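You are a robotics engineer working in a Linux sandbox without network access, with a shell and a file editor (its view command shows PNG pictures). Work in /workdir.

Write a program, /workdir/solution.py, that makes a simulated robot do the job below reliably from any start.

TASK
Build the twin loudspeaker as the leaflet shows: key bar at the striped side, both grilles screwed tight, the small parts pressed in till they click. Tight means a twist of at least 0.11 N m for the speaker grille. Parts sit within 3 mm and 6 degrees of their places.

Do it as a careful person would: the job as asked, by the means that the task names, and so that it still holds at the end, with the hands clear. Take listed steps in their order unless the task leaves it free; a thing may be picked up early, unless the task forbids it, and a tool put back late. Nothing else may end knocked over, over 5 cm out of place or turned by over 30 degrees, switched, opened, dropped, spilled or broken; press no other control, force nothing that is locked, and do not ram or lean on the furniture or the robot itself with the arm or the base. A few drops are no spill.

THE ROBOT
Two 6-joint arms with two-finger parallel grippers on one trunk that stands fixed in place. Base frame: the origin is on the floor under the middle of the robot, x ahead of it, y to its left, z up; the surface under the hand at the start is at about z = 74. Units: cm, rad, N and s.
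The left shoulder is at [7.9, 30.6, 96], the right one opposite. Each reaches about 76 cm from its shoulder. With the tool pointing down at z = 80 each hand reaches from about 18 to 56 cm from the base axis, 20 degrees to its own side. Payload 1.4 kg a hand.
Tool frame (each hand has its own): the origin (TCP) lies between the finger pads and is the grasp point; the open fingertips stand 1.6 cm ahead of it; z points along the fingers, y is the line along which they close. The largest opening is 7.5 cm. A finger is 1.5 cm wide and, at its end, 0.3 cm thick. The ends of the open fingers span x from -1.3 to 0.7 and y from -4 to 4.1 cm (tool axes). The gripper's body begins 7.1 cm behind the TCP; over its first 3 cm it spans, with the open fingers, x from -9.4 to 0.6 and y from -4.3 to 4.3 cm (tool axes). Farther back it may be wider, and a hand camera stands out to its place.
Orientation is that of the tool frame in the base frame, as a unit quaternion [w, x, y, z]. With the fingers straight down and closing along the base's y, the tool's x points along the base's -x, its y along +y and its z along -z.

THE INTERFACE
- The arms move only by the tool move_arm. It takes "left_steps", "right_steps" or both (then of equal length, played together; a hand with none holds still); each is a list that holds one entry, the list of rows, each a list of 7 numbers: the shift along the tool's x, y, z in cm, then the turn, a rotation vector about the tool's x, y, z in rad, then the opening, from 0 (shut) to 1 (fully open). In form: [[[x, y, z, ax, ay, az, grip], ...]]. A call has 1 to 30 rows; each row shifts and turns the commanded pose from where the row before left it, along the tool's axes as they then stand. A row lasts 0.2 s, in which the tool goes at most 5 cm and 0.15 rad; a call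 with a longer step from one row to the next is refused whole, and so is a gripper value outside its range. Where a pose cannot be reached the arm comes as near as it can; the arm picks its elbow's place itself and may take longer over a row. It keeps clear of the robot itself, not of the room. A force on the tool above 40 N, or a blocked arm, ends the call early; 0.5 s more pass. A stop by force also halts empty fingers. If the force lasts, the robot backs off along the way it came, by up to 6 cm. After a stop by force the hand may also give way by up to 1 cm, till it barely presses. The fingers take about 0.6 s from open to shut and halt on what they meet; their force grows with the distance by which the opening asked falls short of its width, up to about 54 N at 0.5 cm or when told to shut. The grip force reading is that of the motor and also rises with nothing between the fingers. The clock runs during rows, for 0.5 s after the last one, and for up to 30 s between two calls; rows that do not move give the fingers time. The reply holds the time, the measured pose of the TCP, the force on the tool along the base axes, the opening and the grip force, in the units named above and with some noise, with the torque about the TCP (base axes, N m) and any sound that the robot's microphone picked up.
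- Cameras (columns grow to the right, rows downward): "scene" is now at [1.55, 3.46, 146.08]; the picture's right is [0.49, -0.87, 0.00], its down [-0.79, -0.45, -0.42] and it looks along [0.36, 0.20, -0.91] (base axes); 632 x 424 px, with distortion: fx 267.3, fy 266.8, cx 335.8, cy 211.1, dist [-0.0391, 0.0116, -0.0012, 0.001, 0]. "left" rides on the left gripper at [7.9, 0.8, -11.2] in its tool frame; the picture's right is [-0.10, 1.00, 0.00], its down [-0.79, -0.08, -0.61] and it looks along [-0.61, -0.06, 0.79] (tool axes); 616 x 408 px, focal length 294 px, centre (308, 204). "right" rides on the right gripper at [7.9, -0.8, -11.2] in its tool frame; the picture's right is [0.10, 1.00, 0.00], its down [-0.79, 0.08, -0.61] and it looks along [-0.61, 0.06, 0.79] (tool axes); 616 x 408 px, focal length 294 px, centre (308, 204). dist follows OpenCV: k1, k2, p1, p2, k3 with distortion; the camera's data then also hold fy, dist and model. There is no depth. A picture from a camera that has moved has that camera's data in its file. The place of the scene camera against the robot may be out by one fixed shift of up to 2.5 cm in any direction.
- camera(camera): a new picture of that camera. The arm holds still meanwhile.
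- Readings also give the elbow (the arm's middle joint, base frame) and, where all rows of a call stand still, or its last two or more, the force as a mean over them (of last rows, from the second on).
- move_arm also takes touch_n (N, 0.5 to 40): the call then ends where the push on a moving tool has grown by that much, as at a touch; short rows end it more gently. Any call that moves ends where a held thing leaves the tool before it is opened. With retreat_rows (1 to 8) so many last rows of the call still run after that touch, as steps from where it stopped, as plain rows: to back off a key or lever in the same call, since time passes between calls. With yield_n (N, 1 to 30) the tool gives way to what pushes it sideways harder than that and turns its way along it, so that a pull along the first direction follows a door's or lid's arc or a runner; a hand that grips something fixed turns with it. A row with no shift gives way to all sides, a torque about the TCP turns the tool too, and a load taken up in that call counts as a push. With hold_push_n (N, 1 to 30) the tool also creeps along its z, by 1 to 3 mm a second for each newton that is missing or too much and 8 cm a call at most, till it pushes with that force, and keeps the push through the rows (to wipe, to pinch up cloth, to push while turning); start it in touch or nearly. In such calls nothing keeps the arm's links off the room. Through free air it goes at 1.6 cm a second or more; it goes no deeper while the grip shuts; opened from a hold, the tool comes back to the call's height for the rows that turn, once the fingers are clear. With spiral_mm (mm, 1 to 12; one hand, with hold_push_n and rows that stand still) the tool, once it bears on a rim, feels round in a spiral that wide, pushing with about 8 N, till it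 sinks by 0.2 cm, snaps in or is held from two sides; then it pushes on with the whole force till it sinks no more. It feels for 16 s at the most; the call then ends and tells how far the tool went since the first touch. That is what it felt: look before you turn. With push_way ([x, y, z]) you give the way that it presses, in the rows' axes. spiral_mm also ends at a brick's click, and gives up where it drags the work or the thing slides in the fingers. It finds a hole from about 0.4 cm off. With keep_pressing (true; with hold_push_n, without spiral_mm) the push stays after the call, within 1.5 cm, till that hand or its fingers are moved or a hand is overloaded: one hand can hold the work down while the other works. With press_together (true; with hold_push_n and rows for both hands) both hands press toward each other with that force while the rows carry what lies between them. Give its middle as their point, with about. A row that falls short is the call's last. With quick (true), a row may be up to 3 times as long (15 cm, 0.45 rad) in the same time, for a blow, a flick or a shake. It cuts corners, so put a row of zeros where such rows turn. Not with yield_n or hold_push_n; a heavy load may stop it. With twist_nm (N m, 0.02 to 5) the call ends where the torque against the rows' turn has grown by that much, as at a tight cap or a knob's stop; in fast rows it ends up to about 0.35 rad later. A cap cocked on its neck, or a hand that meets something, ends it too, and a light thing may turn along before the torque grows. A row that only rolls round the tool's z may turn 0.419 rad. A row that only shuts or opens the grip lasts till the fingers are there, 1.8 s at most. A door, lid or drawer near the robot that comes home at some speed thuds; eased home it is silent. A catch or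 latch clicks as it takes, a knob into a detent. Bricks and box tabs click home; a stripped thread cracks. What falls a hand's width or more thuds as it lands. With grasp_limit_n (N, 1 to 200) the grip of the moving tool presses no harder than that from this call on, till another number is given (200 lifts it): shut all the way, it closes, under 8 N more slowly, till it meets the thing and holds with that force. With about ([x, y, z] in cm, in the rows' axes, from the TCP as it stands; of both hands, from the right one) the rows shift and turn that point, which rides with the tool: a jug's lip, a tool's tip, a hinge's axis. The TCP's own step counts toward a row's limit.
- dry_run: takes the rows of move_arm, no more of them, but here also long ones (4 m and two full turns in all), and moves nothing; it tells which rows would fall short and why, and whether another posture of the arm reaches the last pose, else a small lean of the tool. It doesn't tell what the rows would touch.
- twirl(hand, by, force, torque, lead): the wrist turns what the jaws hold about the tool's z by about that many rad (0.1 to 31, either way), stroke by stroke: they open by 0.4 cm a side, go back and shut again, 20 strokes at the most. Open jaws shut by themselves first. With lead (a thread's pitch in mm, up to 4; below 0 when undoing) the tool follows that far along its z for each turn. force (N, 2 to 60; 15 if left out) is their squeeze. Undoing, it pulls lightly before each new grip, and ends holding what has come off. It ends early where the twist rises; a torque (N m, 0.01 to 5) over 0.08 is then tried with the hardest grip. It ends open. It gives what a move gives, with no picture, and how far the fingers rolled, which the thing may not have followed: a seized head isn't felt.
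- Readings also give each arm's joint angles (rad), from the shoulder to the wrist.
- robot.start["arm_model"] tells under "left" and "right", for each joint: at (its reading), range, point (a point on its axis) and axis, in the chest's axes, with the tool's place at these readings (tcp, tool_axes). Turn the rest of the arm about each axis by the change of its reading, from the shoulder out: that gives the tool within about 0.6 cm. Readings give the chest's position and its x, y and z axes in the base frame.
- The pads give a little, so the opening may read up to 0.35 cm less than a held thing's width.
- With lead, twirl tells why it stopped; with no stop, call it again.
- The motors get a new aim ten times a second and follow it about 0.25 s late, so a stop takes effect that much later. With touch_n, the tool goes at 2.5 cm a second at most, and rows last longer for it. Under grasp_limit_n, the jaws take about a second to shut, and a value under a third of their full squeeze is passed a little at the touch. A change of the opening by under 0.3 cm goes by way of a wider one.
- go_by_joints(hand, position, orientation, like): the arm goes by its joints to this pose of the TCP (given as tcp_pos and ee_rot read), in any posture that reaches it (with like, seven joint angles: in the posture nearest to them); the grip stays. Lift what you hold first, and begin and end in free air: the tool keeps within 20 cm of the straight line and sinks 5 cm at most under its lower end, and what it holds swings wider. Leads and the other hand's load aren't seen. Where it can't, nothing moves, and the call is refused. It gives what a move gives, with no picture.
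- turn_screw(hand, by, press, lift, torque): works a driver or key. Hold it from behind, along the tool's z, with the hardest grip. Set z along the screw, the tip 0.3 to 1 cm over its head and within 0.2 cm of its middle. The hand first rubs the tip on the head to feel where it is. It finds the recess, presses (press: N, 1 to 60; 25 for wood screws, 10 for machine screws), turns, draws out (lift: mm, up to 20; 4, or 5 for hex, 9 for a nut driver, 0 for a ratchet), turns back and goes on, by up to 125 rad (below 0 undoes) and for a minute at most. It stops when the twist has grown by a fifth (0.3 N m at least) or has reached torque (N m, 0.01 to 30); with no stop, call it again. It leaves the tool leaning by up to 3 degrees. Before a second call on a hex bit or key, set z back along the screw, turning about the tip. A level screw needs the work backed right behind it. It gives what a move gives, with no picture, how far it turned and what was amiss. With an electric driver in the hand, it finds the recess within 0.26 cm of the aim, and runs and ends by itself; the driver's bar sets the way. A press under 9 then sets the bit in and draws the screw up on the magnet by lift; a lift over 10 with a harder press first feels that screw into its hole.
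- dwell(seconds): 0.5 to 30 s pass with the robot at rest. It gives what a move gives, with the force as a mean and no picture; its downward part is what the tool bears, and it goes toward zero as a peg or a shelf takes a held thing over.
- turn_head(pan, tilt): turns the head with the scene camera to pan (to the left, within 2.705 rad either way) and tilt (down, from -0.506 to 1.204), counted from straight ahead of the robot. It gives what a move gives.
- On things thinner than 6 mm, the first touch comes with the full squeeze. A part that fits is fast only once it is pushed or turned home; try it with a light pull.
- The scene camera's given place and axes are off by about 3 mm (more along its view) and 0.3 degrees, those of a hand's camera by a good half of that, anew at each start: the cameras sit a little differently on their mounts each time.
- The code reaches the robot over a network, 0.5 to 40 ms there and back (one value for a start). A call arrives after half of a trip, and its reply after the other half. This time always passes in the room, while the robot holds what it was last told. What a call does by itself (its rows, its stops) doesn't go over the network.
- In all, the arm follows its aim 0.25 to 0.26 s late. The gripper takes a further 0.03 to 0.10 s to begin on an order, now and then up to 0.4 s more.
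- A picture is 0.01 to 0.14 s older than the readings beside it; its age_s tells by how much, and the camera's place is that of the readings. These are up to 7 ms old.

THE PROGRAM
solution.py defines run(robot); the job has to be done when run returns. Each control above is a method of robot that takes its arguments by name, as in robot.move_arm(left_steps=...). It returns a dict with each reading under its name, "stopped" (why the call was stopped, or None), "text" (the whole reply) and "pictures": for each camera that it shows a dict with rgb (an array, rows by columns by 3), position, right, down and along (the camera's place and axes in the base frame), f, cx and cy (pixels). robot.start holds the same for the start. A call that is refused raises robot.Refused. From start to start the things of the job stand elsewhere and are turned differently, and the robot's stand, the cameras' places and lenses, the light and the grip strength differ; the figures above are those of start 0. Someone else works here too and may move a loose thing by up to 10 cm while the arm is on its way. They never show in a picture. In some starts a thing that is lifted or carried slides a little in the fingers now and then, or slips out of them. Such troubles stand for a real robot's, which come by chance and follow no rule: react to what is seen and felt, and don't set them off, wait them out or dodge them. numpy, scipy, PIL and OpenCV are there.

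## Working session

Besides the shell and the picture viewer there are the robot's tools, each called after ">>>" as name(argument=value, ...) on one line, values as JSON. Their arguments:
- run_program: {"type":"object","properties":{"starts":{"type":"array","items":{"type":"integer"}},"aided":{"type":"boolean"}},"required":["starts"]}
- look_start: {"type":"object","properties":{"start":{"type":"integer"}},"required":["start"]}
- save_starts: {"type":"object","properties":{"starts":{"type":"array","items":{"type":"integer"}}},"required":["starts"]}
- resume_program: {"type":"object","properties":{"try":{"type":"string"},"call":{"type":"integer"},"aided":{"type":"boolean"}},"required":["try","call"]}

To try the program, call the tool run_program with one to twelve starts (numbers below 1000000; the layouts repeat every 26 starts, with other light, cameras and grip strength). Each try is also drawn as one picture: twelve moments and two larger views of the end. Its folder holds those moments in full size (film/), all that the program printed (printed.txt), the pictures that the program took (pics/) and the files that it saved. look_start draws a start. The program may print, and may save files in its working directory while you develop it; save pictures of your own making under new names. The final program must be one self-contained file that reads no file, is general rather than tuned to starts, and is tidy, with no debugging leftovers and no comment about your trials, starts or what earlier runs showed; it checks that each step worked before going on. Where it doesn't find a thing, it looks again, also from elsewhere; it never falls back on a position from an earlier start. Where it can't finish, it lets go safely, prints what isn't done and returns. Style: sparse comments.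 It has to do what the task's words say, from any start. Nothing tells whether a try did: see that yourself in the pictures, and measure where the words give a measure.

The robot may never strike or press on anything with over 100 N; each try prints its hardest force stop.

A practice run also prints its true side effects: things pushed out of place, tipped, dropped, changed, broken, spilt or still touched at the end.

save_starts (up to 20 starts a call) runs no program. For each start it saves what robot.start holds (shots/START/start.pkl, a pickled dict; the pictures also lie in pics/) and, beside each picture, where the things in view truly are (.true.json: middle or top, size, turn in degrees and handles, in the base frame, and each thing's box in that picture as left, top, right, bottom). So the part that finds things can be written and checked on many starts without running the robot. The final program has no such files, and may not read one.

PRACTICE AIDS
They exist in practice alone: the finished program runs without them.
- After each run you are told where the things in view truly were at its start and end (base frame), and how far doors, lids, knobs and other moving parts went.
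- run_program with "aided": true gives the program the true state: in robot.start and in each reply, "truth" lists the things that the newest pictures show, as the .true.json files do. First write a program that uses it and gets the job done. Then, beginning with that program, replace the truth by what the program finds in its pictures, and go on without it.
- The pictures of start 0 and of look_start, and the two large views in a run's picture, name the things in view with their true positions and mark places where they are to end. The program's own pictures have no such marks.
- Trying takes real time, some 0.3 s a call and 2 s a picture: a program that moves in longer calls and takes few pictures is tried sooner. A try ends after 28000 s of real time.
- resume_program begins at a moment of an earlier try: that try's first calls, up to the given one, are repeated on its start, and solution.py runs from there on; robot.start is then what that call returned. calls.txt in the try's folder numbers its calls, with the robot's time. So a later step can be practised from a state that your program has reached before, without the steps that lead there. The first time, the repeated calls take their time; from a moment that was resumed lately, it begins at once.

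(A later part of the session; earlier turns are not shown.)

```bash
cd /workdir; cat src/j_motion.py
```

```text
# ---------------------------------------------------------------- getting about

PARK = np.array([-1.5, -0.2, 1.6, 1.4, PI / 2, 0])
CELLS = np.array([(x, y, TABLE + 0.8) for x in np.arange(18, 86, 3.0) for y in np.arange(-90, 91, 3.0)])


def stance(azimuth, pitch):
    """The tool's axes with the fingers leaning by pitch toward azimuth."""
    return rz(azimuth) @ ry(-pitch) @ DOWN


def bearing(arm, point):
    d = point - shoulder(arm.side)
    return np.arctan2(d[1], d[0]), norm(d[:2])


class Motion(Sight):
    def __init__(self, robot):
        super().__init__(robot)
        self.dice, self.wary = np.random.default_rng(0), False
        self.unparked, self.unseen, self.failed_grips = set(self.arms), np.ones(len(CELLS)), []

    def obstacles(self, *skip):
        return [(t.shape, t.pose.inv, t.centre, t.kind.radius, t.pose(t.kind.hull)[:, 2].max())
                for t in self.things if t not in skip and not isinstance(t.parent, Arm)]

    @staticmethod
    def clearance(P, room, obstacles, far=3.0, table=True):
        out = min(far, (P[:, 2] - room).min() - TABLE if table else far)
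        if (P[:, 0] - room).min() < 17.6 + far:
            out = min(out, (TRUNK.distance(P) - room).min() - 0.8)
        low = P[:, 2] - room
        for shape, inverse, centre, radius, top in obstacles:
            k = np.flatnonzero(low < top + out)
            k = k[norm(P[k] - centre) - room[k] < radius + out]
            if len(k):
                out = min(out, (shape.distance(inverse(P[k])) - room[k]).min())
        return out

    def carried_points(self, arm):
        return arm.points(max(arm.width, arm.grip * OPEN), None if arm.held is None else arm.held.local(arm.held.kind.skin))

    @staticmethod
    def raised(arm, q, height):
        pose = arm.model(q)[0]
        inward = unit((shoulder(arm.side) - pose.p) * [1, 1, 0])
        for back in (0, 0.3, 0.7, 1.2):
            higher = arm.joints(pose.shifted(height * (UP + back * inward)), 0.0)
            if higher is not None:
                return higher
        return q - [0, height / 50, 0, 0, 0, 0]

    def route(self, arm, goal):
        """Readings that lead straight up, across in free air, and straight down to goal."""
        pts, room = self.carried_points(arm)
        obstacles, want = self.obstacles(), 2.2 + 1.5 * arm.doubt()

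        def free(qs):
            return self.clearance(np.concatenate([arm.model(q)[0](pts[::2]) for q in qs]), np.tile(room[::2], len(qs)),
                                  obstacles, want + 1)

        def ladder(q, extra):
            steps = [q]
            while len(steps) < 10 and (free(steps[-1:]) < want + 0.3 or extra > 0):
                extra -= 1.5 * (free(steps[-1:]) >= want + 0.3)
                steps.append(self.raised(arm, q, 1.5 * len(steps)))
            return steps

        best = -np.inf, None
        for extra, fold in ((0, 0), (1.5, 0), (3, 0), (6, 0), (3, 0.5), (6, 0.5), (9, 0), (6, 1)):
            up, down = ladder(arm.q, extra), ladder(goal, extra)
            across = [up[-1], down[-1]]
            if fold:
                tucked = [q + fold * np.r_[0, PARK[1:4] - q[1:4], 0, 0] for q in across]
                across[1:1] = tucked
            gap = min(free(np.linspace(a, b, 2 + int(norm(b - a) / 0.06))) for a, b in zip(across, across[1:]))
            if gap > best[0]:
                best = gap, up[1:] + across[1:-1] + down[::-1]
            if gap > want:
                break
        return best[1]

    def rise(self, arm, height=2.5):
        arm.lead([self.raised(arm, arm.q, h) for h in np.linspace(0, height, 4)[1:]], speed=0.4)

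    def travel(self, arm, goal, exact=False, speed=0.8):
        q = arm.joints(goal, 0.0) if isinstance(goal, Pose) else goal
        if q is None:
            raise Trouble("out of reach")
        for other in self.arms:
            if other is not arm and other in self.unparked and goal is not PARK:
                self.park(other)
        self.unparked.add(arm)
        for _ in range(2):
            if arm.adrift or norm(arm.aim - arm.q) > 0.05:
                self.rise(arm, 3)
                arm.resync(arm.q)
            if arm.lead(self.route(arm, q), speed=speed):
                return arm.resync(arm.aim) if exact else None
            arm.adrift = True
        raise Trouble("the %s arm was stopped on its way" % arm.side)

    def park(self, arm):
        if arm in self.unparked:
            self.travel(arm, PARK)
            self.unparked.discard(arm)

    def viewpoint(self, arm, point, azimuth, pitch, distance, row=130):
        R, mount = stance(azimuth, pitch), arm.mount
        return Pose(point - distance * unit(R @ mount.R @ [0, (row - 204) / 294, 1]) - R @ mount.p, R)

    def can_look(self, arm, pose, obstacles):
        pts, room = self.carried_points(arm)
        need = 1.5 + 2 * arm.doubt()
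        return arm.joints(pose, 0.08) is not None and self.clearance(pose(pts), room, obstacles, need + 1) > need

    def hiding(self, eye, point, but=None):
        """The share of a spot that things hide from eye, or more than all of it behind the robot's trunk."""
        rim = point + circle(0, 0, 0.8, 0, 6)
        behind = [t.shape.hides(t.pose.inv(rim), t.pose.inv(eye), 0.15) for t in self.things
                  if t is not but and 1 < norm(t.centre - point) < 18 + t.kind.radius]
        return np.any(behind + [np.zeros(6)], 0).mean() + 2 * TRUNK.hides(rim, eye, 0.4).any()

    def look_at(self, point, distance=24, avoid=(), thing=None, slant=0.15):
        """A hand camera's view of point, from another side than those in avoid, or None."""
        obstacles, options = self.obstacles(), []
        for arm in self.arms:
            azimuth, reach = bearing(arm, point)
            for turn in (0, 0.4, -0.4, 0.9, -0.9, 1.5, -1.5):
                for pitch in (0.15, -0.15, 0.4, 0.65):
                    for far in (1, 1.25, 1.55):
                        pose = self.viewpoint(arm, point, azimuth + turn, pitch, distance * far)
                        eye = pose(arm.mount.p)
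                        same = sum(np.exp(-(norm(unit(eye - point) - unit(e - point)) / 0.35) ** 2) for e in avoid)
                        cost = 0.2 * abs(turn) + abs(pitch - slant) + 2 * (far - 1) + 2 * same + reach / 40
                        options.append((cost + 0.5 * (arm not in self.unparked), arm, pose, eye))
        best = np.inf, None, None
        for cost, arm, pose, eye in sorted(options, key=lambda o: o[0]):
            if cost < best[0] and self.can_look(arm, pose, obstacles):
                stretch = max(BEND + 0.7 - arm.joints(pose)[2], 0)
                best = min(best, (cost + 3 * self.hiding(eye, point, thing) + 2 * stretch, arm, pose), key=lambda o: o[0])
        if best[1] is not None:
            self.travel(best[1], best[2])
            return best[1].view()

    def orient(self, view, thing):
        """Observe a nearly symmetric thing, and weigh up which way round it stands."""
        others, pose = self.covers(view, thing.centre, thing.kind.radius, thing), thing.local
        fits = []
        for turn in (0, PI):
            thing.local = pose @ Pose(R=rz(turn))
            fits.append(thing.sight(view, others))
        flip = int(fits[1].match > fits[0].match)
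        best, half = fits[flip], Pose(R=rz(PI))
        thing.local = pose @ half if flip and best.good else pose
        if best.good:
            other = track(view, thing.shape, best.pose @ half, prior_info([0.05] * 3 + [0.005] * 3), others, (2, 1.5, 1.5))
            lead = (best.match - other.match) * best.count + (1 - 2 * flip) * thing.lead
            thing.accept(view, best)
            thing.local = thing.local @ half if lead < 0 else thing.local
            thing.lead, thing.sure = abs(lead), abs(lead) > 50
        return best.good

    def calibrate(self, arm, looks):
        """Learn the arm's errors by looking at the large things from many postures."""
        good = 0
        for _ in range(looks + 6):
            targets = [t for t in self.things if t.name in ("case", "baffle", "rack")]
            obstacles, best = self.obstacles(), (-np.inf, None)
            for _ in range(150):
                thing = targets[self.dice.integers(len(targets))]
                first = arm.doubt() > 0.8
                point = thing.centre + [*self.dice.uniform(-3, 3, 2) * (not first), 1]
                turn, pitch = self.dice.uniform([-1.6, -0.25], [1.6, 0.7]) * (0.5 if first else 1)
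                pose = self.viewpoint(arm, point, bearing(arm, point)[0] + turn, pitch, self.dice.uniform(20, 32) + 10 * first, 115)
                q = arm.joints(pose, 0.1)
                if q is not None and self.can_look(arm, pose, obstacles):
                    S = self.belief.spread(self.belief.rows((arm.at, arm.model(q)[1])) * np.c_[[1, 1, 1, 15, 15, 15]])
                    gain = (1 if first else np.trace(S)) * (0.4 if thing.name == "rack" else 1 if thing.sure else 2) \
                        / norm(pose(arm.mount.p) - point)
                    best = max(best, (gain * self.dice.uniform(0.7, 1), pose), key=lambda o: o[0])
            if best[1] is None:
                break
            self.travel(arm, best[1])
            good += self.see_large(arm.view())
            if good >= looks:
                return True
        return False

    @staticmethod
    def in_sight(view, P, things, margin):
        seen = view.clear(view.project(P), margin) & ~TRUNK.hides(P, view.cam.p, 0.5)
        for t in things:
            if t.name in LARGE:
                seen &= ~t.shape.hides(t.pose.inv(P), t.pose.inv(view.cam.p), 0.5)
        return seen

    def share_seen(self, view, thing):
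        pose = thing.pose
        P = pose(thing.kind.skin)
        if view.cam.inv(P)[:, 2].min() < 2:
            return 0.0
        seen = view.clear(view.project(P), 2)
        for shape, at, grow in self.covers(view, thing.centre, thing.kind.radius, thing):
            seen &= ~shape.hides(at.inv(P), at.inv(view.cam.p), -0.03)
        return seen.mean()

    def see_large(self, view):
        """Observe the case, baffle and rack as far as they show. Tells whether one was found."""
        found = False
        shown = [(self.share_seen(view, t), t) for t in self.things if t.name in ("case", "baffle", "rack")]
        for share, thing in sorted(shown, key=lambda s: -s[0] / norm(s[1].centre - view.cam.p)):
            if share > 0.4 and norm(thing.centre - view.cam.p) < 55:
                if thing.kind.period > PI and not thing.sure:
                    found |= self.orient(view, thing)
                else:
                    good = self.observe(view, thing).good or share > 0.6 and self.follow(view, thing)
                    thing.astray = not good and (thing.astray or share > 0.8)
                    found |= good
        return found

    def follow(self, view, thing):
        """Observe a large thing that may have been pushed a little, with what is built into it."""
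        root, kept = lineage(thing)[0], self.belief.P.copy()
        root.stir(1.2, 0.06)
        if self.observe(view, thing, 0.55).good:
            return True
        self.belief.P = kept
        return False

    def scan(self, view, within=36):
        """Bring the list up to date with all that a close view shows."""
        self.see_large(view)
        near = np.flatnonzero((norm(CELLS - view.cam.p) < within) & (view.cam.inv(CELLS)[:, 2] > 5))
        self.unseen[near[self.in_sight(view, CELLS[near], self.things, 12)]] *= 0.2
        known, doubtful = [], []
        for t in list(self.things):
            plain = t.name in SMALL and t.parent is None and norm(t.centre - view.cam.p) < within \
                and self.share_seen(view, t) > 0.85
            (doubtful if plain and not (t.sure and self.confirm(view, t)) else known).append(t)
        for guess in self.find_small(view, known, within + 4):
            twins = [t for t in self.things if t.name in SMALL and t.parent is None and norm(t.centre - guess.centre) < 1.3
                     or t in doubtful and t.name == guess.name and norm(t.centre - guess.centre) < 3]
            if not any(t not in doubtful for t in twins):
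                self.rethink(view, known, twins, [guess] + guess.rivals)
        for t in doubtful:
            if t in self.things:
                self.rethink(view, known, [t], [])

    def rethink(self, view, known, twins, guesses):
        """Put in place of doubtful things what best explains this view and the last ones of their spot."""
        guesses = guesses + [g for t in twins for g in t.guesses]
        for t in twins:
            self.forget(t)
        if not guesses:
            return
        look = view, view.blind | self.taken(view, known, 2), self.covers(view, guesses[0].centre, 3, among=known)
        looks = [look for t in twins for look in t.looks][-2:] + [look]
        trials = weigh(looks, guesses)
        trial, best = trials[0], trials[0][-1]
        rivals = [t for t in trials if not t[-1].like(best)]
        margin = evidence(trial) - max([0] + [evidence(t) for t in rivals])
        match = sum(g.support for g in trial) / max(sum(g.fit.count for g in trial), 1)
        say("  rethink", best.name, best.centre[:2], "%.0f" % np.degrees(best.pose.tilt), len(looks), "m%.2f margin %.0f of %.0f" % (match, margin, evidence(trial)), ["%.2f/%.2f" % (g.match, g.share) for g in trial], [(t[-1].name, round(np.degrees(t[-1].pose.tilt))) for t in rivals[:1]])
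        if match > 0.4 and best.match > 0.3 and any(g.plain(0.15) for g in trial):
            thing = self.note_down(view, best.name, best.pose, 0.15)
            if len(looks) == 1:
                sure = best.seen > 0.8 and match > 0.6 and best.plain(0.3) and best.pose.tilt < 0.01 and margin > 10 and not self.wary
            else:
                sure = match > 0.47 and any(g.plain(0.3) and g.seen > 0.6 for g in trial) and (margin > 10 or len(looks) > 2)
            thing.sure = sure and self.observe(view, thing, 0.35).good
            if not thing.sure:
                thing.looks, thing.guesses = looks, [max(t, key=lambda g: g.match) for t in [trial] + rivals[:5]]

    def confirm(self, view, thing):
        """Observe a thing, if its edges are plain, or faint and its colours are there."""
        fit = thing.sight(view, self.covers(view, thing.centre, thing.kind.radius, thing), 0.42 if thing.pose.tilt < 0.01 else 0.33)
        if fit.good and not (thing.sure and fit.match > 0.54):
            self.colours(view)
            guess = Patch.around(view, view.blind, thing.name, fit.pose).judge(thing.name, fit.pose)
            guess.match = fit.match
            fit.good = guess.plain(0.15)
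        if fit.good:
            thing.accept(view, fit)
        return fit.good

    def survey(self, pan=0.0):
        for arm in self.arms:
            self.park(arm)
        self.robot.turn_head(pan=pan, tilt=1.0)
        view = self.head.view()
        if self.table is None:
            self.find_table(view)
        if not self.named("leaflet"):
            self.find_leaflet(view)
        self.find_large(view)
        for guess in self.find_small(view, list(self.things), 150, topple=False):
            if guess.match > 0.3 and min(bearing(arm, guess.pose.p)[1] for arm in self.arms) < 80:
                self.note_down(view, guess.name, guess.pose, 0.3)
        return view

    def inspect(self, distance=26):
        """Have a close look at each thing that isn't known for sure."""
        eyes = []
        for _ in range(60):
            todo = [t for t in self.things if t.name in SMALL and not t.sure]
            if not todo:
                return
            side = -1 if self.arms[1] in self.unparked else 1
            thing = max(todo, key=lambda t: side * t.centre[1])
            spot = thing.centre
            before = [eye for at, eye in eyes if norm(at - spot) < 2]
            near = [t.centre for t in todo if norm(t.centre - spot) < 12 and not before and not thing.looks and distance > 20]
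            view = len(before) < 4 and self.look_at(np.mean(near + [spot], 0), 19 if thing.looks else distance,
                                                    before + [look[0].cam.p for look in thing.looks], thing, 0.15 + 0.4 * (len(thing.looks) == 1))
            if view:
                eyes.append((spot, view.cam.p))
                self.scan(view)
            else:
                self.forget(thing)
```

```bash
cd /workdir; cat src/i_sight.py src/g_things.py; for s in 9 12; do echo == $s; grep -v "^ *rethink" runs/045_start$s/printed.txt | cut -c1-260 | head -60; done
```

```text
# ---------------------------------------------------------------- looking

LARGE = ("case", "rack", "baffle", "leaflet")
SMALL = [name for name in KINDS if name not in LARGE]
TRUNK = Shape().box(0, 0, 16.8, 43.5, 60, 85.9).drum(6, 30, 6, 85, 100).drum(6, -30, 6, 85, 100)


def blobs(mask, least):
    n, labels, stats, _ = cv2.connectedComponentsWithStats(mask.astype(np.uint8))
    return [labels == i for i in 1 + np.argsort(-stats[1:, 4]) if stats[i, 4] >= least]


def hull_of(mask):
    return cv2.convexHull(cv2.findNonZero(mask.astype(np.uint8)))[:, 0]


class Sight:
    """Keeps the list of things up to date from pictures."""

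    def __init__(self, robot):
        self.robot, self.belief = robot, Belief()
        self.arms = [Arm(robot, side, self.belief) for side in SIDES]
        self.head = Head(robot, self.belief)
        self.things, self.table = self.belief.things, None

    def named(self, name):
        return [t for t in self.things if t.name == name]

    def add(self, name, pose, spread):
        return Thing(self.belief, name, pose, spread)

    def forget(self, thing):
        self.things.remove(thing)
        self.belief.release(thing.at)

    def inland(self, P):
        """How far points lie inside the table's edge."""
        way = unit(np.roll(self.table, -1, 0) - self.table)
        off = np.asarray(P)[..., None, :2] - self.table
        return (way[:, 0] * off[..., 1] - way[:, 1] * off[..., 0]).min(-1)

    def covers(self, view, centre, radius, but=None, among=None):
        """The things that may hide what stands at centre."""
        ray, out = centre - view.cam.p, [(TRUNK, Pose(), 0.3)] * int(view.cam.p[0] < 17)
        for t in self.things if among is None else among:
            pose = t.pose
            d = pose(t.kind.centre) - view.cam.p
            along = np.clip(d @ ray / (ray @ ray), 0, 1)
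            if t is not but and norm(d - along * ray) < t.kind.radius + radius:
                near = but is not None and (t is but.parent or t.parent is but or t.parent is but.parent is not None)
                out.append((t.shape, pose, (-0.012 if t.kind.size > 10 else 0.03) if near else 0.12))
        return out

    def observe(self, view, thing, least=0.45):
        fit = thing.sight(view, self.covers(view, thing.centre, thing.kind.radius, thing), least)
        if fit.good:
            thing.accept(view, fit)
        return fit

    def mask_robot(self, view):
        mask = np.zeros((view.h, view.w), np.uint8)
        if view.owner is self.head:
            fill(mask, view.project(np.array([(x, y, 85.9) for x in (2, 16.9) for y in (-43.6, 43.6)])))
        for arm in self.arms:
            if arm is not view.owner:
                joints, _, tool = chain(arm.side, arm.q + arm.bent(arm.q))
                bones = [joints[0], joints[2], joints[3], joints[4], tool([-3, 0, -7]), tool([5, 0, -10]), tool.p]
                for a, b in zip(bones, bones[1:]):
                    Q = view.cam.inv(np.array([p + 6 * d for p in (a, b) for d in np.r_[np.eye(3), -np.eye(3)]]))
                    if Q[:, 2].min() > 3:
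                        fill(mask, view.lens(Q))
        view.blind = view.blind | (mask > 0)

    def on_table(self, view, margin=0.0):
        uv = np.dstack(np.meshgrid(np.arange(0, view.w, 4) + 1.5, np.arange(0, view.h, 4) + 1.5))
        P = view.at_height(uv, TABLE)
        inside = self.inland(P) if self.table is not None else 1 - np.abs((P[..., :2] - [47, 0]) / [17, 35]).max(-1)
        inside[TRUNK.hides(P.reshape(-1, 3), view.cam.p, 0.2).reshape(inside.shape)] = -1
        return (cv2.resize(inside.astype(np.float32), None, fx=4, fy=4)[:view.h, :view.w] > margin) & ~view.blind

    def colours(self, view):
        if view.colours is None:
            self.mask_robot(view)
            view.colours = Colours(view, self.on_table(view))
        return view.colours

    def find_table(self, view):
        bare = cv2.morphologyEx((self.colours(view).fore < 0.3).astype(np.uint8), cv2.MORPH_OPEN, np.ones((5, 5)))
        top = blobs(bare, 5000)
        if not top:
            raise Trouble("the table isn't in sight")
        P = view.at_height(hull_of(top[0]), TABLE)[:, :2].astype(np.float32)
        self.table = cv2.convexHull(cv2.boxPoints(cv2.minAreaRect(P)))[:, 0].astype(float)

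    def find_leaflet(self, view):
        colours = self.colours(view)
        paper = blobs(cv2.morphologyEx((colours.fits("white") * (colours.D[..., 0] > 0.2) * ~view.blind > 0.2).astype(np.uint8),
                                       cv2.MORPH_CLOSE, np.ones((3, 3))), 1500)
        for blob in paper:
            P = view.at_height(hull_of(blob), TABLE)[:, :2]
            foot = P[np.argsort(P[:, 0])][0]
            legs = [(b - a) * np.sign(b[1] - a[1]) for a, b in zip(P, np.roll(P, 1, 0)) if max(a[0], b[0]) < foot[0] + 20]
            if self.inland(foot) > 0 and legs:
                way = unit(max(legs, key=lambda d: d[1]))
                base = flat(0, 0, np.arctan2(-way[0], way[1]))
                Q = P @ base.R[:2, :2]
                front = Q[Q[:, 0] < Q[:, 0].min() + 2]
                pose = base @ Pose([Q[:, 0].min(), (front[:, 1].min() + front[:, 1].max()) / 2, 0])
                return self.note_down(view, "leaflet", pose, 0.7)

    def note_down(self, view, name, pose, spread):
        """A new thing, tied to the camera that saw it."""
        thing = self.add(name, pose, 3.0)
        if pose.tilt < 0.01:
            thing.local = flat(*pose.p[:2], pose.yaw, pose.p[2] if pose.p[2] > TABLE + 0.35 else TABLE)
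        across = np.linalg.svd([pose.p - view.cam.p])[2][1:]
        self.belief.know(across @ thing.expected(view)[0][:3], across @ (pose.p - thing.local.p), [spread, spread])
        view.owner.place_camera(view)
        return thing

    def find_large(self, view):
        colours, area = self.colours(view), self.on_table(view)
        for name, paint in (("case", "teal"), ("rack", "navy"), ("baffle", "slate")):
            hidden = view.blind | self.taken(view, [t for t in self.things if t.name in LARGE and t.name != "leaflet"], 0)
            mask = (colours.fits(paint) > 0.3) & area & ~hidden & ~self.taken(view, self.named("leaflet") * (name != "case"), 0)
            found = [identify(view, colours, blob, hidden, [name], topple=False) for blob in blobs(mask, 400)[:2]]
            best = max(filter(None, found), key=lambda g: g.value, default=None)
            if best and best.share > 0.3 and not self.named(name):
                self.note_down(view, name, best.pose, 0.25).stir(0, 0.02)

    def taken(self, view, things, margin):
        mask = np.zeros((view.h, view.w), bool)
        for t in things:
            mask |= silhouette(view, t.kind, t.pose)
        return grown(mask, margin) if margin else mask

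    def find_small(self, view, known, within, topple=True):
        """Guesses for whatever shows on the table besides the known things."""
        colours = self.colours(view)
        hidden = ~self.on_table(view, 1.9) | self.taken(view, known, 2)
        odd = (colours.fore > 0.5) & ~hidden
        todo, out = blobs(odd, 3), []
        while todo:
            blob = todo.pop(0)
            v, u = np.nonzero(blob)
            spot = view.at_height([u.mean(), v.mean()], TABLE + 1)
            scale = view.f[0] / view.cam.inv(spot)[2]
            if norm(spot - view.cam.p) > within:
                continue
            if topple and len(u) < scale ** 2:
                blob = odd & ~hidden & grown(blob, int(1.3 * scale))
                todo = [b for b in todo if not (b & blob).any()]
            if not (0.12 if topple else 0.3) < blob.sum() / scale ** 2 < 120:
                continue
            guess = identify(view, colours, blob, hidden, SMALL, self.covers(view, spot, 3, among=known), topple)
            if guess and guess.plain(0.15) and guess.seen > 0.25:
                out.append(guess)
                hidden = hidden | grown(silhouette(view, KINDS[guess.name], guess.pose), 2)
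                todo += [b for b in blobs(blob & ~hidden, 3) if b.sum() < blob.sum()]
        return out


# ---------------------------------------------------------------- the head and the things

class Head:
    def __init__(self, robot, belief):
        self.robot, self.belief = robot, belief
        self.at = belief.block([1.2, 1.2, 1.2, 0.006, 0.006, 0.006])

    def view(self, pic=None):
        view = View(pic or self.robot.camera(camera="scene")["pictures"]["scene"])
        view.owner = self
        self.place_camera(view)
        return view

    def place_camera(self, view):
        view.cam, view.errors = view.told.nudged(self.belief.x[self.at]), (self.at, np.eye(6))


def lineage(thing):
    return lineage(thing.parent) + [thing] if isinstance(thing.parent, Thing) else [thing]


class Thing:
    """Its pose is kept against its parent: the room, a hand or another thing."""

    def __init__(self, belief, name, pose, spread):
        self.belief, self.name, self.kind = belief, name, KINDS[name]
        self.shape, self.sure, self.fitted, self.clicked, self.astray = self.kind.shape, False, False, False, False
        self.at, self.lead, self.home, self.turned, self.twists = belief.block(np.ones(6)), 0.0, None, 0.0, []
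        self.looks, self.guesses = [], []
        self.put(pose, spread)
        belief.things.append(self)

    def __repr__(self):
        return "%s at %.1f, %.1f" % (self.name, *self.centre[:2])

    def put(self, pose, spread, turn=None):
        self.parent, self.local = None, pose
        lean = 0.001 if pose.tilt < 0.01 else 0.04
        turn = turn or min(spread / self.kind.radius, 0.15) * (1 if self.kind.period or lean > 0.01 else 0.05)
        self.belief.reset(self.at, [spread, spread, 0.01 + lean, lean, lean, turn])

    def stir(self, shift, turn, rise=0.0, lean=0.0):
        self.belief.loosen(self.at, [shift, shift, rise, lean, lean, turn])

    @property
    def pose(self):
        return self.local if self.parent is None else self.parent.pose @ self.local

    @property
    def centre(self):
        return self.pose(self.kind.centre)

    def errors(self):
        if self.parent is None:
            return self.belief.rows((self.at, np.eye(6)))
        base = self.parent.pose
        return self.belief.rows((self.at, np.kron(np.eye(2), base.R))) \
            + carried(base.p, base(self.local.p)) @ self.parent.errors()

    def attach(self, parent):
        pose, G = self.pose, self.errors()
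        if parent is not None:
            base = parent.pose
            G = np.kron(np.eye(2), base.R.T) @ (G - carried(base.p, pose.p) @ parent.errors())
            pose = base.inv @ pose
        self.belief.redefine(self.at, G)
        self.parent, self.local = parent, pose

    def expected(self, view):
        """How the thing's apparent pose hangs on the belief, and its covariance."""
        at, A = view.errors
        p = self.pose.p
        G = self.errors() - self.belief.rows((at, carried(view.cam.p, p) @ A))
        ray = p - view.cam.p
        S = self.belief.spread(G) + np.diag(np.square([0.012] * 3 + [0.0012 + 0.025 / self.kind.size ** 2] * 3))
        blur = 0.0012 if self.name in LARGE else (0.003 if self.kind.size > 4.5 else 0.005) * (1 + isinstance(self.parent, Arm))
        S[:3, :3] += np.outer(ray, ray) * (blur * norm(ray) / self.kind.size) ** 2
        return G, S

    def sight(self, view, others=(), least=0.45):
        """Find it in a view near where it is expected."""
        G, S = self.expected(view)
        pose, size = self.pose, self.kind.size
        across = np.linalg.svd([pose.p - view.cam.p])[2][1:]
        reach = 3 * np.sqrt(np.linalg.eigvalsh(across @ S[:3, :3] @ across.T)[-1]) * view.f[0] / norm(pose.p - view.cam.p)
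        info = np.linalg.inv(S)
        if reach < 3.5:
            fit = track(view, self.shape, pose, info, others, (3, 2, 1.5, 1.5))
        else:
            steps = min(int(2 * np.sqrt(S[5, 5]) * size / 1.2), 12)
            turns = np.outer(np.arange(-steps, steps + 1), [0, 0, 0, 0, 0, 1.2 / size])
            fit = seek(view, self.shape, pose, info, min(reach, 70), others, turns)
        if self.name in LARGE and view.dist is None:
            least = max(least, 0.62 if reach > 12 else 0.54)
            if reach > 6 and fit.match < 0.68 and fit.count > 100:
                nudges = np.random.default_rng(0).multivariate_normal(np.zeros(6), 1.5 * S, 20)
                nudges[:, :3] -= nudges[:, :3] @ across.T @ across
                fit = max(fit, seek(view, self.shape, pose, info, min(reach, 70), others, nudges, tries=5), key=lambda f: f.match)
        change = fit.pose.minus(pose)
        fit.surprise = change @ np.linalg.solve(S, change)
        fit.good = fit.match > least and fit.surprise < 40 and fit.count > (25 if self.name in LARGE and reach > 3.5 else 5)
        return fit

    def accept(self, view, fit):
        G, S = self.expected(view)
        self.belief.learn(G, S, fit.pose.minus(self.pose), fit.info)
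        view.owner.place_camera(view)
== 9
bearings True 0 39
[leaflet at 82.5, 19.1, case at 57.2, 14.3, rack at 51.6, -8.8, baffle at 42.8, 32.4, battery at 68.8, 46.9, pad at 65.7, 57.1, pad at 30.2, 54.7, amplifier at 47.8, 51.5, red at 63.8, 28.8, driver at 35.4, 3.2, rivet at 26.2, -1.3, rivet at 41.3, -4.0, rivet 
== state inspected after call 68 real 173 s, cpu 37
FAR driver at 77.2, -9.1 74.1974858685583 68
TRUTH [('speaker ', [77.1, -8.5, 75.5], -32.0, 0)]
rake driver at 77.1, -9.1 False pitch 63 [ 0.05 -0.28  1.58] depth 0.8 2.5 [ 0.03 -0.01 -0.14] [-2.7 -1.1  2.9] 76 
  #78 move_arm stopped in row 5 (right hand): the arm was blocked (hand on something outside); the commanded pose is now the measured one
  drawn [-2.74 -0.75 -0.49] [6.7 2.6 2.9] 79 
TRUTH [('speaker ', [76.9, -8.5, 75.5], -31.0, 0)]
now driver at 77.0, -9.1 far 74.0 tilt 0
rake driver at 77.0, -9.1 False pitch 60 [0.05 0.28 1.58] depth 0.8 2.5 [ 0.06  0.02 -0.15] [-7.  -2.7  3.3] 95 
  #97 move_arm stopped in row 9 (right hand): the arm was blocked (hand on something outside); the commanded pose is now the measured one
  drawn [-2.91 -1.08 -0.63] [-3.2 -1.6  5.8] 98 
TRUTH [('speaker ', [77.2, -8.4, 75.5], -29.0, 0)]
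now driver at 77.1, -9.0 far 74.1 tilt 0
rake driver at 77.1, -9.0 False pitch 63 [ 0.05 -0.28  1.58] depth 0.8 2.5 [ 0.1  -0.11 -0.04] [ 6.6  1.5 -1.6] 114 
  #116 move_arm stopped in row 5 (right hand): the arm was blocked (hand on something outside); the commanded pose is now the measured one
  #117 move_arm stopped in row 18 (right hand): the arm was blocked (hand on something outside); the commanded pose is now the measured one
  drawn [-2.41 -0.62  0.27] [-0.2  0.4  0. ] 117 
TRUTH [('speaker ', [77.3, -8.4, 75.5], -29.0, 0)]
now driver at 77.3, -9.0 far 74.3 tilt 0
rake driver at 77.3, -9.0 False pitch 63 [ 0.05 -0.28  1.58] depth 0.8 2.5 [ 0.11 -0.01 -0.02] [-1.2  0.2  2.4] 135 
  #137 move_arm stopped in row 7 (right hand): the arm was blocked (hand on something outside); the commanded pose is now the measured one
  #138 move_arm stopped in row 18 (right hand): the arm was blocked (hand on something outside); the commanded pose is now the measured one
  drawn [-2.38 -0.52  0.33] [1.2 1.1 0.7] 138 
TRUTH [('speaker ', [77.4, -8.3, 75.5], -21.0, 0)]
now driver at 77.5, -8.9 far 74.6 tilt 0
rake driver at 77.5, -8.9 False pitch 66 [ 0.05 -0.28  1.58] depth 0.8 2.5 [ 0.08 -0.06 -0.17] [-12.9  -3.7   5.8] 155 
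  #157 move_arm stopped in row 7 (right hand): the arm was blocked (hand on something outside); the commanded pose is now the measured one
  drawn [-2.77 -0.73 -0.47] [7.  3.  3.1] 158 
TRUTH [('speaker ', [77.3, -8.3, 75.5], -21.0, 0)]
now driver at 77.4, -8.9 far 74.5 tilt 0
FAR tweeter at 65.7, -1.6 66.13149690366986 168
TRUTH [('tweeter', [65.6, -1.2, 75.1], 82.0, 0)]
rake tweeter at 65.7, -1.6 True pitch 40 [0.05 0.28 1.58] depth 2.7 6.5 [-0.15 -0.09 -0.5 ] [-8.8 -4.1  1.7] 174 
  drawn [-5.9  -2.94 -0.14] [ 5.1  3.2 -1.4] 177 
TRUTH [('tweeter', [60.1, -3.9, 75.1], 82.0, 0)]
now tweeter at 60.3, -4.5 far 60.0 tilt 0
FAR pad at 65.7, 57.1 65.5811254200513 188
TRUTH [('damping ', [65.3, 57.4, 75.0], -124.0, 0)]
rake pad at 65.7, 57.0 True pitch 40 [0.05 0.28 1.58] depth 3.9 6.5 [0.21 0.11 0.17] [-12.1  -7.1   4.6] 195 
  drawn [-5.55 -2.74  0.23] [5.5 2.1 2.2] 198 
TRUTH [('damping ', [59.7, 54.8, 75.0], -128.0, 0)]
now pad at 60.0, 54.3 far 59.2 tilt 0
== state end after call 207 real 423 s, cpu 60
== 12
bearings True 0 38
[leaflet at 81.3, -1.9, case at 54.9, 5.8, rack at 54.1, -20.1, baffle at 36.4, 41.1, amplifier at 54.7, 38.0, pad at 51.8, 23.0, battery at 35.9, 7.4, driver at 29.8, -5.0, pad at 41.7, 16.5, white at 38.6, -1.8, rivet at 65.0, -18.9, grille at 56.4, -47.3, y
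== state inspected after call 57 real 162 s, cpu 38
FAR radio at 77.2, -34.3 71.31599425428716 57
TRUTH [('radio mo', [77.7, -34.1, 74.7], 137.0, 0)]
rake radio at 77.6, -34.3 True pitch 57 [0.05 0.28 1.58] depth 2.6 6.5 [ 0.13  0.02 -0.04] [6.7 0.2 0.2] 63 
  drawn [-6.56  0.58 -0.28] [ 6.5 -0.9 -4.1] 66 
TRUTH [('radio mo', [71.5, -34.4, 74.6], 134.0, 37)]
now radio at 71.4, -34.8 far 65.6 tilt 38
rake radio at 71.4, -34.8 True pitch 37 [0.05 0.28 1.58] depth 2.7 6.5 [ 0.1  -0.   -0.21] [ 1.2 -0.8  2.3] 84 
  drawn [-6.33  0.28 -0.05] [ 3.7 -0.8 -1.7] 87 
TRUTH [('radio mo', [66.1, -34.9, 74.6], 155.0, 37)]
Traceback (most recent call last):
  File "solution.py", line 3092, in run
    t=min(W.named(name),key=lambda u:norm(u.centre-c));print('now',t,'far %.1f tilt %.0f'%(far(t),np.degrees(t.pose.tilt)))
ValueError: min() iterable argument is empty
== state end after call 95 real 232 s, cpu 44
```

```bash
cd /workdir; cat src/d_parts.py src/c_hand.py
```

```text
# ---------------------------------------------------------------- the parts
# Each frame has its origin under the part's middle. The case's striped side faces -y.

POSTS = [(a * 9.9, b * 4.4) for a in (-1, 1) for b in (1, -1)]
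COLLARS = [(-6.4, 1.2), (6.4, 1.2)]
KEYS = {"red": -5.0, "white": -2.2, "yellow": 0.6, "knob": 4.6}
SOCKET = (-2.2, 0.5)
DECK = 4.4


def case_shape():
    S = Shape().paint("teal").box(0, 0, 11.1, 5.6, 0, 0.4)
    for s in (1, -1):
        S.box(0, s * 5.69, 11.3, 0.11, 0, 5).box(s * 11.19, 0, 0.11, 5.8, 0, 5)
    S.pen(1, LIGHT, TEAL).rect(0, 0, 11.28, 5.78, 5, 0.4)
    S.pen(0.7, LIGHT).rect(0, 0, 11.055, 5.555, 5, 0.3, hole=True)
    S.paint(None)
    for x, y in POSTS:
        S.box(x, y, 0.795, 0.795, 0.4, 4.41).pen(1, LIGHT).rect(x, y, 0.795, 0.795, 4.41, 0.25)
        S.pen(1.5, LIGHT).rect(x, y, 0.29, 0.29, 4.41, 0.05, hole=True)
    S.pen(0.7, LIGHT)
    for x, y, u, v, half in ((5, 3.8, 2.79, 1.47, 0.45), (-5, 3.8, 2.79, 1.47, 0.45), (-4.8, -1.4, 3.79, 2.13, 0.7)):
        for a in (1, -1):
            for b in (1, -1):
                for bar in ((x + a * u, y + b * (v - half + 0.09), 0.09, half),
                            (x + a * (u - half + 0.09), y + b * v, half, 0.09)):
                    S.box(*bar, 0.4, 1.31).rect(*bar, 1.31, 0.1)
    for a in (1, -1):
        S.ring(4.8 + a * 2.7, -1.4 + a * 1.7, 0.29, 0.85)
    return S


def baffle_shape(loose):
    S = Shape().paint("slate")
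    holes = [(*c, 1.955) for c in COLLARS] + [(0, 3.3, 1.03), (0, -0.5, 1.03)] + [(*p, 0.32) for p in POSTS]
    S.box(0, 0, 10.94, 5.44, 0.02, 0.48, holes)
    if loose:
        S.pen(1, LIGHT, DARK).rect(0, 0, 10.94, 5.44, 0.48, 0.2).pen(1, DARK).rect(0, 0, 10.94, 5.44, 0.02, 0.2)
    for x, y, r in holes:
        S.pen(1 if r > 1 else 2, LIGHT, DARK if loose else ANY).ring(x, y, r, 0.48, hole=True)
        if loose:
            S.pen(1, DARK).ring(x, y, r, 0.02, hole=True)
    S.pen(0.6, LIGHT)
    for x, y in COLLARS:
        S.drum(x, y, 2.495, 0.48, 0.92, 2.31).ring(x, y, 2.495, 0.92).ring(x, y, 2.31, 0.92, hole=True)
    S.box(0, -3.8, 6.6, 1.2, 0.48, 1.4).rect(0, -3.8, 6.6, 1.2, 1.4, 0.3)
    for name, x in KEYS.items():
        S.pen(2, LIGHT).ring(x, -3.8, 0.32, 1.4, hole=True)
        if name != "knob":
            S.pen(1.2, LIGHT).ring(x, -3.8, 0.72, 1.4, hole=True).ring(x, -3.8, 0.91, 1.4)
    return S


def pin_shape(paint, cue, r, z0, z1, bevel):
    """A round head on a stem with a ball end."""
    S = Shape(0.12).paint("dim").lump(np.r_[circle(0, 0, 0.25, 0), circle(0, 0, 0.25, z0)])
    S.paint("mirror" if paint == "silver" else paint).drum(0, 0, r - 0.015, z0, z1 - bevel)
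    S.paint(paint).drum(0, 0, r - bevel, z1 - bevel, z1 - 0.5 * bevel)
    S.paint(None).drum(0, 0, 0.22, 0.2, z0).drum(0, 0, 0.14, 0.07, 0.2)
    if bevel > 0.1:
        S.pen(1, ANY, cue, rounded=1.55 * bevel).ring(0, 0, r, z1).pen(0.4).ring(0, 0, r - bevel, z1)
        S.pen(0.5, LIGHT, cue).ring(0, 0, r, z1 - bevel)
    else:
        S.pen(1.5, ANY if paint == "silver" else LIGHT, cue).ring(0, 0, r - 0.3 * bevel, z1 - 0.3 * bevel)
    weight = 0.5 if paint == "silver" else 1
    S.pen(weight, ANY, cue, True, 0.03).ring(0, 0, r, z0).pen(weight, cue).flank(0, 0, r, z0, r, z1 - 0.13)
    return S.flank(0, 0, 0.25, 0.2, 0.25, z0).pen(2 * weight, ANY, cue, True, 0.24).ring(0, 0, 0.25, 0)


def tube_shape():
    S = Shape(0.16).paint("orange").drum(0, 0, 0.98, 0, 2.8).turned(1.35, 2.8, 3.4, ORANGE, rounded=0.12)
    S.pen(1, ORANGE).flank(0, 0, 0.98, 0.1, 0.98, 2.8).pen(1, ANY, ORANGE, True).ring(0, 0, 0.98, 0)
    return S.pen(1, LIGHT).ring(0, 0, 0.825, 3.4, hole=True)


def tweeter_shape():
    S = Shape(0.16).paint("steel").drum(0, 0, 0.98, 0, 1.11).turned(1.35, 1.11, 1.73, ANY, ANY, 0.13)
    S.pen(0.5).flank(0, 0, 0.98, 0.1, 0.98, 1.11).pen(0.5, under=True).ring(0, 0, 0.98, 0)
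    S.paint("black").lump(np.r_[circle(0, 0, 0.78, 1.73), circle(0, 0, 0.45, 2.07), [(0, 0, 2.2)]])
    return S.paint(None).drum(0, 0, 0.6, 1.73, 1.98).pen(1.5, LIGHT).ring(0, 0, 0.79, 1.73, hole=True)


def driver_shape():
    S = Shape(0.22).paint("steel").drum(0, 0, 1.28, 0, 1.02).pen(0.5).flank(0, 0, 1.28, 0, 1.28, 1.02).ring(0, 0, 1.28, 0)
    S.paint("black").lump(np.r_[circle(0, 0, 1.3, 1.02), circle(0, 0, 2.06, 2.31)]).turned(2.2, 2.31, 3, DARK)
    S.paint(None).drum(0, 0, 1.28, 1.02, 2.31).drum(0, 0, 1.65, 1.7, 2.31)
    return S.flank(0, 0, 1.3, 1.02, 2.06, 2.31).pen(1, ANY, DARK, True).ring(0, 0, 1.28, 1.02)


def seated_driver_shape():
    S = Shape(0.22).drum(0, 0, 1.28, 0, 2.31).drum(0, 0, 2.19, 2.31, 2.98, 1.95)
    return S.pen(1, LIGHT, ANY).ring(0, 0, 2.2, 3).pen(1, LIGHT).ring(0, 0, 1.94, 3, hole=True).pen(0.5).ring(0, 0, 0.69, 2.44)


def grille_shape():
    return Shape().paint("cream").turned(2.95, 0, 1.0, ANY).drum(0, 0, 2.5, 1.0, 1.12)


def pad_shape():
    S = Shape(0.2).paint("foam").block(2.5, 1.2, 0.05, 1.95, ANY, 0.05).pen(0.5)
    for a in (1, -1):
        for b in (1, -1):
            S.flank(a * 2.35, b * 1.05, 0.15, 0.15, 0.15, 1.85)
    return S


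def battery_shape():
    S = Shape(0.22).paint("blue").block(3.5, 1.86, 0, 1.8, BLUE, 0.55)
    return S.paint("white").box(0, 0, 0.82, 1.22, 1.7, 1.8).pen(1, BLUE).rect(0, 0, 0.82, 1.22, 1.8, hole=True)


def radio_shape():
    S = Shape(0.12).paint("gold").box(0, 0, 0.15, 0.6, 0, 0.6).pen(0.5, ANY, YELLOW, True).rect(0, 0, 0.15, 0.6, 0.03)
    S.paint("red").box(0, 0, 0.92, 1.3, 0.6, 0.7)
    S.pen(1, ANY, RED, True).rect(0, 0, 0.92, 1.3, 0.62).pen(1, ANY, RED).rect(0, 0, 0.92, 1.3, 0.7)
    S.box(0, 0, 0.8, 1.12, 0.7, 1.35).pen(1, LIGHT, RED).rect(0, 0, 0.8, 1.12, 1.35)
    return S.paint("steel").box(0, 0, 0.61, 0.82, 1.35, 1.38).pen(1.5, RED).rect(0, 0, 0.61, 0.82, 1.38, hole=True)


def amplifier_shape():
    S = Shape(0.18).paint("green").box(0, 0, 3.3, 2.3, 0, 0.16)
    S.pen(1, LIGHT, GREEN).rect(0, 0, 3.3, 2.3, 0.16, 0.15).pen(1, ANY, GREEN, True).rect(0, 0, 3.3, 2.3, 0, 0.15)
    S.paint("steel").box(0.5, 0, 1.11, 1.11, 0.16, 1.35).pen(0.6, GREY).rect(0.5, 0, 1.11, 1.11, 0.16)
    S.pen(0.6, LIGHT).rect(0.5, 0, 1.11, 1.11, 1.35)
    S.paint("black").box(*SOCKET, 0.44, 0.95, 0.16, 0.83).pen(1, LIGHT, GREY).rect(*SOCKET, 0.44, 0.95, 0.83)
    S.pen(1, DARK).rect(*SOCKET, 0.44, 0.95, 0.16).pen(1, LIGHT).rect(*SOCKET, 0.17, 0.63, 0.83, 0.02, hole=True)
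    for s in (1, -1):
        S.pen(1.5, GREEN).ring(s * 2.7, s * 1.7, 0.21, 0.16, hole=True)
    for y in (-0.55, -1.52):
        S.drum(2.65, y, 0.36, 0.16, 1.3).pen(0.4, GREY).ring(2.65, y, 0.36, 1.3).flank(2.65, y, 0.36, 0.16, 0.36, 1.3)
    return S


def rack_shape():
    return Shape(0.3).paint("navy").block(10.05, 4.38, 0, 1.17, BLUE)


def leaflet_shape():
    S = Shape().paint("white").lump([(x, y, z) for y in (-22.2, 22.2) for x, z in ((-1, 0), (15, 24.5), (18, 0))]).paint(None)
    for u in np.arange(12) / 12:
        S.box(9 + 7 * u, 0, 9 - 7 * u, 21.2, 25 * u, 25 * u + 2.1)
    return S


class Kind:
    """period is the turn about z that leaves the part as it was, 0 for a round one.
    A grip is a point between the pads, the way they close (None for any), the width, and how far out on the fingers.
    It can lie as in rests, and falls back to one of them from those in leans."""

    def __init__(self, shape, count, period, grips=(), mass=0.01, flips=True):
        self.shape, self.count, self.period, self.grips, self.mass = shape, count, period, grips, mass
        self.hull = np.concatenate([P for P, _ in shape.lumps])
        self.size = np.ptp(self.hull, axis=0).max()
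        bulk = [np.ptp(P, axis=0).prod() for P, _ in shape.lumps]
        self.centre = np.average([P.mean(0) for P, _ in shape.lumps], 0, bulk)
        self.radius = norm(self.hull - self.centre).max()
        self.skin = np.r_[self.hull, shape.E[::4, :3]] if self.size > 4.5 else self.hull
        self.paints = {colour for _, colour in shape.lumps}
        self.rests = [np.eye(3)]
        for turn, span in ((rx, 181), (ry, 181 if period else 0)):
            ways = [turn(a) for a in np.radians(np.arange(-2, span + 4, 2))]
            high = [((self.centre - self.hull) @ R[2]).max() for R in ways]
            self.rests += [ways[i] for i in range(8, len(ways) - 1)
                           if high[i - 1] > high[i] <= high[i + 1] and (flips or ways[i][2, 2] > -0.9)]
        self.leans = [rotm(0.35 * unit(rotv(R))) @ R for R in self.rests if -0.1 < R[2, 2] < 0.9]

    def resting(self, x, y, R, floor=TABLE):
        """The pose with the centre over x, y and the lowest point on the floor."""
        return Pose(np.r_[[x, y] - (R @ self.centre)[:2], floor - (self.hull @ R[2]).min() * (R[2, 2] < 0.9999)], R)


def kinds():
    def round_kind(shape, count, z, width, out, flips=True):
        return Kind(shape, count, 0, [((0, 0, z), None, width, out)], flips=flips)

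    walls = [((x, s * 5.67, 4.0), PI / 2, 0.25, 0.6) for s in (1, -1) for x in (0, -2, 2, -4, 4, -6, 6)]
    walls += [((s * 11.17, y, 3.7), 0, 0.25, 0.6) for s in (1, -1) for y in (0, -1.5, 1.5)]
    out = {
        "case": Kind(case_shape(), 1, 2 * PI, walls, 0.27),
        "rack": Kind(rack_shape(), 1, PI),
        "leaflet": Kind(leaflet_shape(), 1, 2 * PI),
        "baffle": Kind(baffle_shape(True), 1, 2 * PI, [((x, -3.8, 1.05), PI / 2, 2.4, 1.15) for x in (0, -1.5, 1.5, -3, 3)], 0.12),
        "pad": Kind(pad_shape(), 2, PI, [((0, 0, 1.5), 0, 5.0, 1.0), ((0, 0, 1.3), PI / 2, 2.4, 0.8)], flips=False),
        "battery": Kind(battery_shape(), 1, PI, [((0, 0, 1.0), PI / 2, 3.7, 0.9), ((0, 0, 1.0), 0, 7.0, 0.9)], 0.06),
        "amplifier": Kind(amplifier_shape(), 1, 2 * PI, [((0.5, 0, 0.9), way, 2.2, 1.1) for way in (PI / 2, 0)], 0.02),
        "radio": Kind(radio_shape(), 1, PI, [((0, 0, 1.15), PI / 2, 2.24, 1.33), ((0, 0, 1.15), 0, 1.6, 1.33)]),
        "rivet": round_kind(pin_shape("cream", ANY, 0.695, 1.355, 1.98, 0.14), 4, 1.65, 1.4, 1.2),
        "driver": Kind(driver_shape(), 2, 0, [((0, 0, 2.6), None, 4.4, 1.2), ((0, 0, 2.8), None, 4.4, 1.33), ((0, 0, 0.5), None, 2.56, 1.1)]),
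        "grille": round_kind(grille_shape(), 2, 0.65, 5.9, 1.2, False),
        "tube": round_kind(tube_shape(), 1, 3.1, 2.7, 1.2),
        "tweeter": round_kind(tweeter_shape(), 1, 1.42, 2.7, 1.2),
        "knob": round_kind(pin_shape("silver", ANY, 1.06, 0.82, 2.15, 0.07), 1, 1.6, 2.1, 1.05),
    }
    for name, cue in (("yellow", YELLOW), ("white", ANY), ("red", RED)):
        out[name] = round_kind(pin_shape(name, cue, 0.69, 0.82, 1.55, 0.06), 1, 1.22, 1.4, 1.2)
    return out


KINDS = kinds()
SEATED = {"baffle": baffle_shape(False), "driver": seated_driver_shape()}


# ---------------------------------------------------------------- the hand

OPEN = 7.5
TIP = 1.58


def finger_shape(width):
    """The outlines of both fingers as their own camera sees them."""
    S = Shape(0.14).pen(1, DARK)
    outer = [(0.593, 0.31, 1.4), (0.593, 0.782, -1.2), (0.593, 2.041, -4.2)]
    inner = [(-4.483, 0.189, -3), (-2.554, 0.088, -0.6), (-1.704, 0.046, 0.4), (-0.777, 0.013, 1.2)]
    for s in (1, -1):
        for line in (outer, inner, [(0.593, 0.24, 1.503), (0.593, 0.02, 1.503)]):
            P = ((np.array(line) + [0, width / 2, 0]) * [1, s, 1])[::-s]
            for a, b in zip(P, P[1:]):
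                S.line(a, b, 0.01)
    return S


def gripper_mask(view, mount, width):
    """The pixels of a hand camera that its own gripper covers."""
    mask = np.zeros((view.h, view.w), np.uint8)
    mask[284:] = 1
    tip = [(0.6, 0, 1.5), (0.6, 0.28, 1.5), (-0.4, 0, 1.55), (-0.4, 0.28, 1.55)]
    mid = [(0.6, 0.1, -1.2), (0.6, 0.78, -1.2), (-1.68, 0.05, 0.4), (-3.05, 0.12, -1.2)]
    root = [(0.6, 2.3, -4.8), (0.6, 2.65, -5.5), (0.6, 2.65, -7), (0.6, 0.3, -5.5), (-6.6, 0.3, -5.5)]
    for s in (1, -1):
        for part in (tip + mid, mid + root):
            pts = (np.array(part) + [0, width / 2, 0]) * [1, s, 1]
            cv2.fillConvexPoly(mask, cv2.convexHull(np.rint(view.lens(mount.inv(pts))).astype(np.int32)), 1)
    return cv2.dilate(mask, np.ones((3, 3), np.uint8)) > 0


def finger_surface():
    pts = []
    for i, z in enumerate(np.r_[np.arange(TIP, -3, -0.22), -3.3, -3.8, -4.3, -4.8, -5.4, -6]):
        back = np.interp(z, [-7, -5.5, 0.4, 1.2, TIP], [-7.2, -6.6, -1.7, -0.8, -0.45])
        thick = np.interp(z, [-5.5, -1.2, TIP], [2.6, 0.78, 0.28])
        xs = np.linspace(back, 0.6, 2 if i % 3 else int(min(2.5 + (0.6 - back) / 0.8, 6)))
        pts += [(x, thick, z) for x in xs] + [(x, 0, z) for x in (back, 0.6)]
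    return np.array(pts)


FINGER = finger_surface()


def finger_points(width):
    one = FINGER + [0, width / 2, 0]
    return np.r_[one, one * [1, -1, 1]]


def body_points(side):
    """Points of the gripper's body, wrist and camera, and how much room each needs around it."""
    body = [(x, y, -7.1) for x in (-9.4, -7, -4.5, -2, 0.7) for y in (-5.5, -3.3, -1.1, 1.1, 3.3, 5.5)]
    body += [(x, y, -10.2) for x in (-9.4, 0.7) for y in (-5.5, 0, 5.5)]
    wrist = [(-4.4, 0, z) for z in (-14, -18, -22, -26)]
    lens = cam_mount(side)([(x, y, z) for x in (-1.2, 1.2) for y in (-1.2, 1.2) for z in (-2.4, 0)])
    return np.r_[body, wrist, lens, [(2, 0, -13), (5, 0, -12.6)]], np.r_[[0.5] * 36, [5] * 4, [0.1] * 8, 1.2, 1.2]
```

```bash
cd /workdir; ls -ld --time-style=full-iso runs/03[6-9]* runs/04* | awk '{print $7, $9}' | cut -c1-8,19-; for r in runs/037* runs/039* runs/041*; do echo $r; tail -2 $r/printed.txt | cut -c1-150; done; ls runs/041_start139 | head -30
```

```text
05:36:36 runs/036_start27
05:36:20 runs/036_start30
05:19:54 runs/036_start35
05:36:20 runs/036_start39
06:49:47 runs/037_start105
06:50:37 runs/037_start109
06:46:48 runs/037_start120
06:50:31 runs/037_start127
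07:32:15 runs/038_start120
07:38:12 runs/039_start120
07:40:26 runs/040_start120
08:49:21 runs/041_start134
08:49:19 runs/041_start139
08:47:12 runs/041_start142
08:47:14 runs/041_start143
09:26:39 runs/042_start12
09:30:07 runs/042_start18
09:31:07 runs/042_start22
09:28:12 runs/042_start9
09:41:02 runs/043_start12
09:42:12 runs/043_start18
09:40:14 runs/043_start22
09:40:37 runs/043_start9
09:46:39 runs/044_start12
09:47:37 runs/044_start18
09:46:57 runs/044_start22
09:48:00 runs/044_start9
10:19:18 runs/045_start12
10:28:07 runs/045_start22
10:23:14 runs/045_start25
10:22:35 runs/045_start9
runs/037_start105
== state red after call 1414 real 2300 s, cpu 210
== state end after call 1415 real 2302 s, cpu 210
runs/037_start109
== state red after call 1354 real 2352 s, cpu 228
== state end after call 1356 real 2355 s, cpu 228
runs/037_start120
== state red after call 1252 real 2120 s, cpu 127
== state end after call 1254 real 2126 s, cpu 127
runs/037_start127
== state red after call 1478 real 2344 s, cpu 189
== state end after call 1479 real 2347 s, cpu 189
runs/039_start120
eased [('red', [29.5, 13.1, 80.0]), ('whi', [32.0, 11.8, 79.8])] 15 tip [29.637 13.371 80.824] [ 0.4 -0.1  1.9] 0.0
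end [('red', [29.5, 13.1, 80.0]), ('whi', [32.0, 11.8, 79.8])] 15 tip [29.651 13.347 87.116] [-6.  -9.  -1.8] 3.01
runs/041_start134
== state red after call 1347 real 2188 s, cpu 258
== state end after call 1349 real 2192 s, cpu 258
runs/041_start139
== state red after call 1361 real 2184 s, cpu 264
== state end after call 1362 real 2187 s, cpu 264
runs/041_start142
== state red after call 1295 real 2049 s, cpu 276
== state end after call 1296 real 2052 s, cpu 276
runs/041_start143
== state red after call 1291 real 2057 s, cpu 163
== state end after call 1292 real 2059 s, cpu 163
aims.pkl
calls.txt
film
film.png
o0000.jpg
o0012.jpg
o0014.jpg
o0016.jpg
o0018.jpg
o0020.jpg
o0022.jpg
o0027.jpg
o0029.jpg
o0031.jpg
o0033.jpg
o0035.jpg
o0037.jpg
o0039.jpg
o0041.jpg
o0043.jpg
o0047.jpg
o0049.jpg
o0051.jpg
o0053.jpg
o0055.jpg
o0057.jpg
o0059.jpg
o0061.jpg
o0063.jpg
o0066.jpg
```

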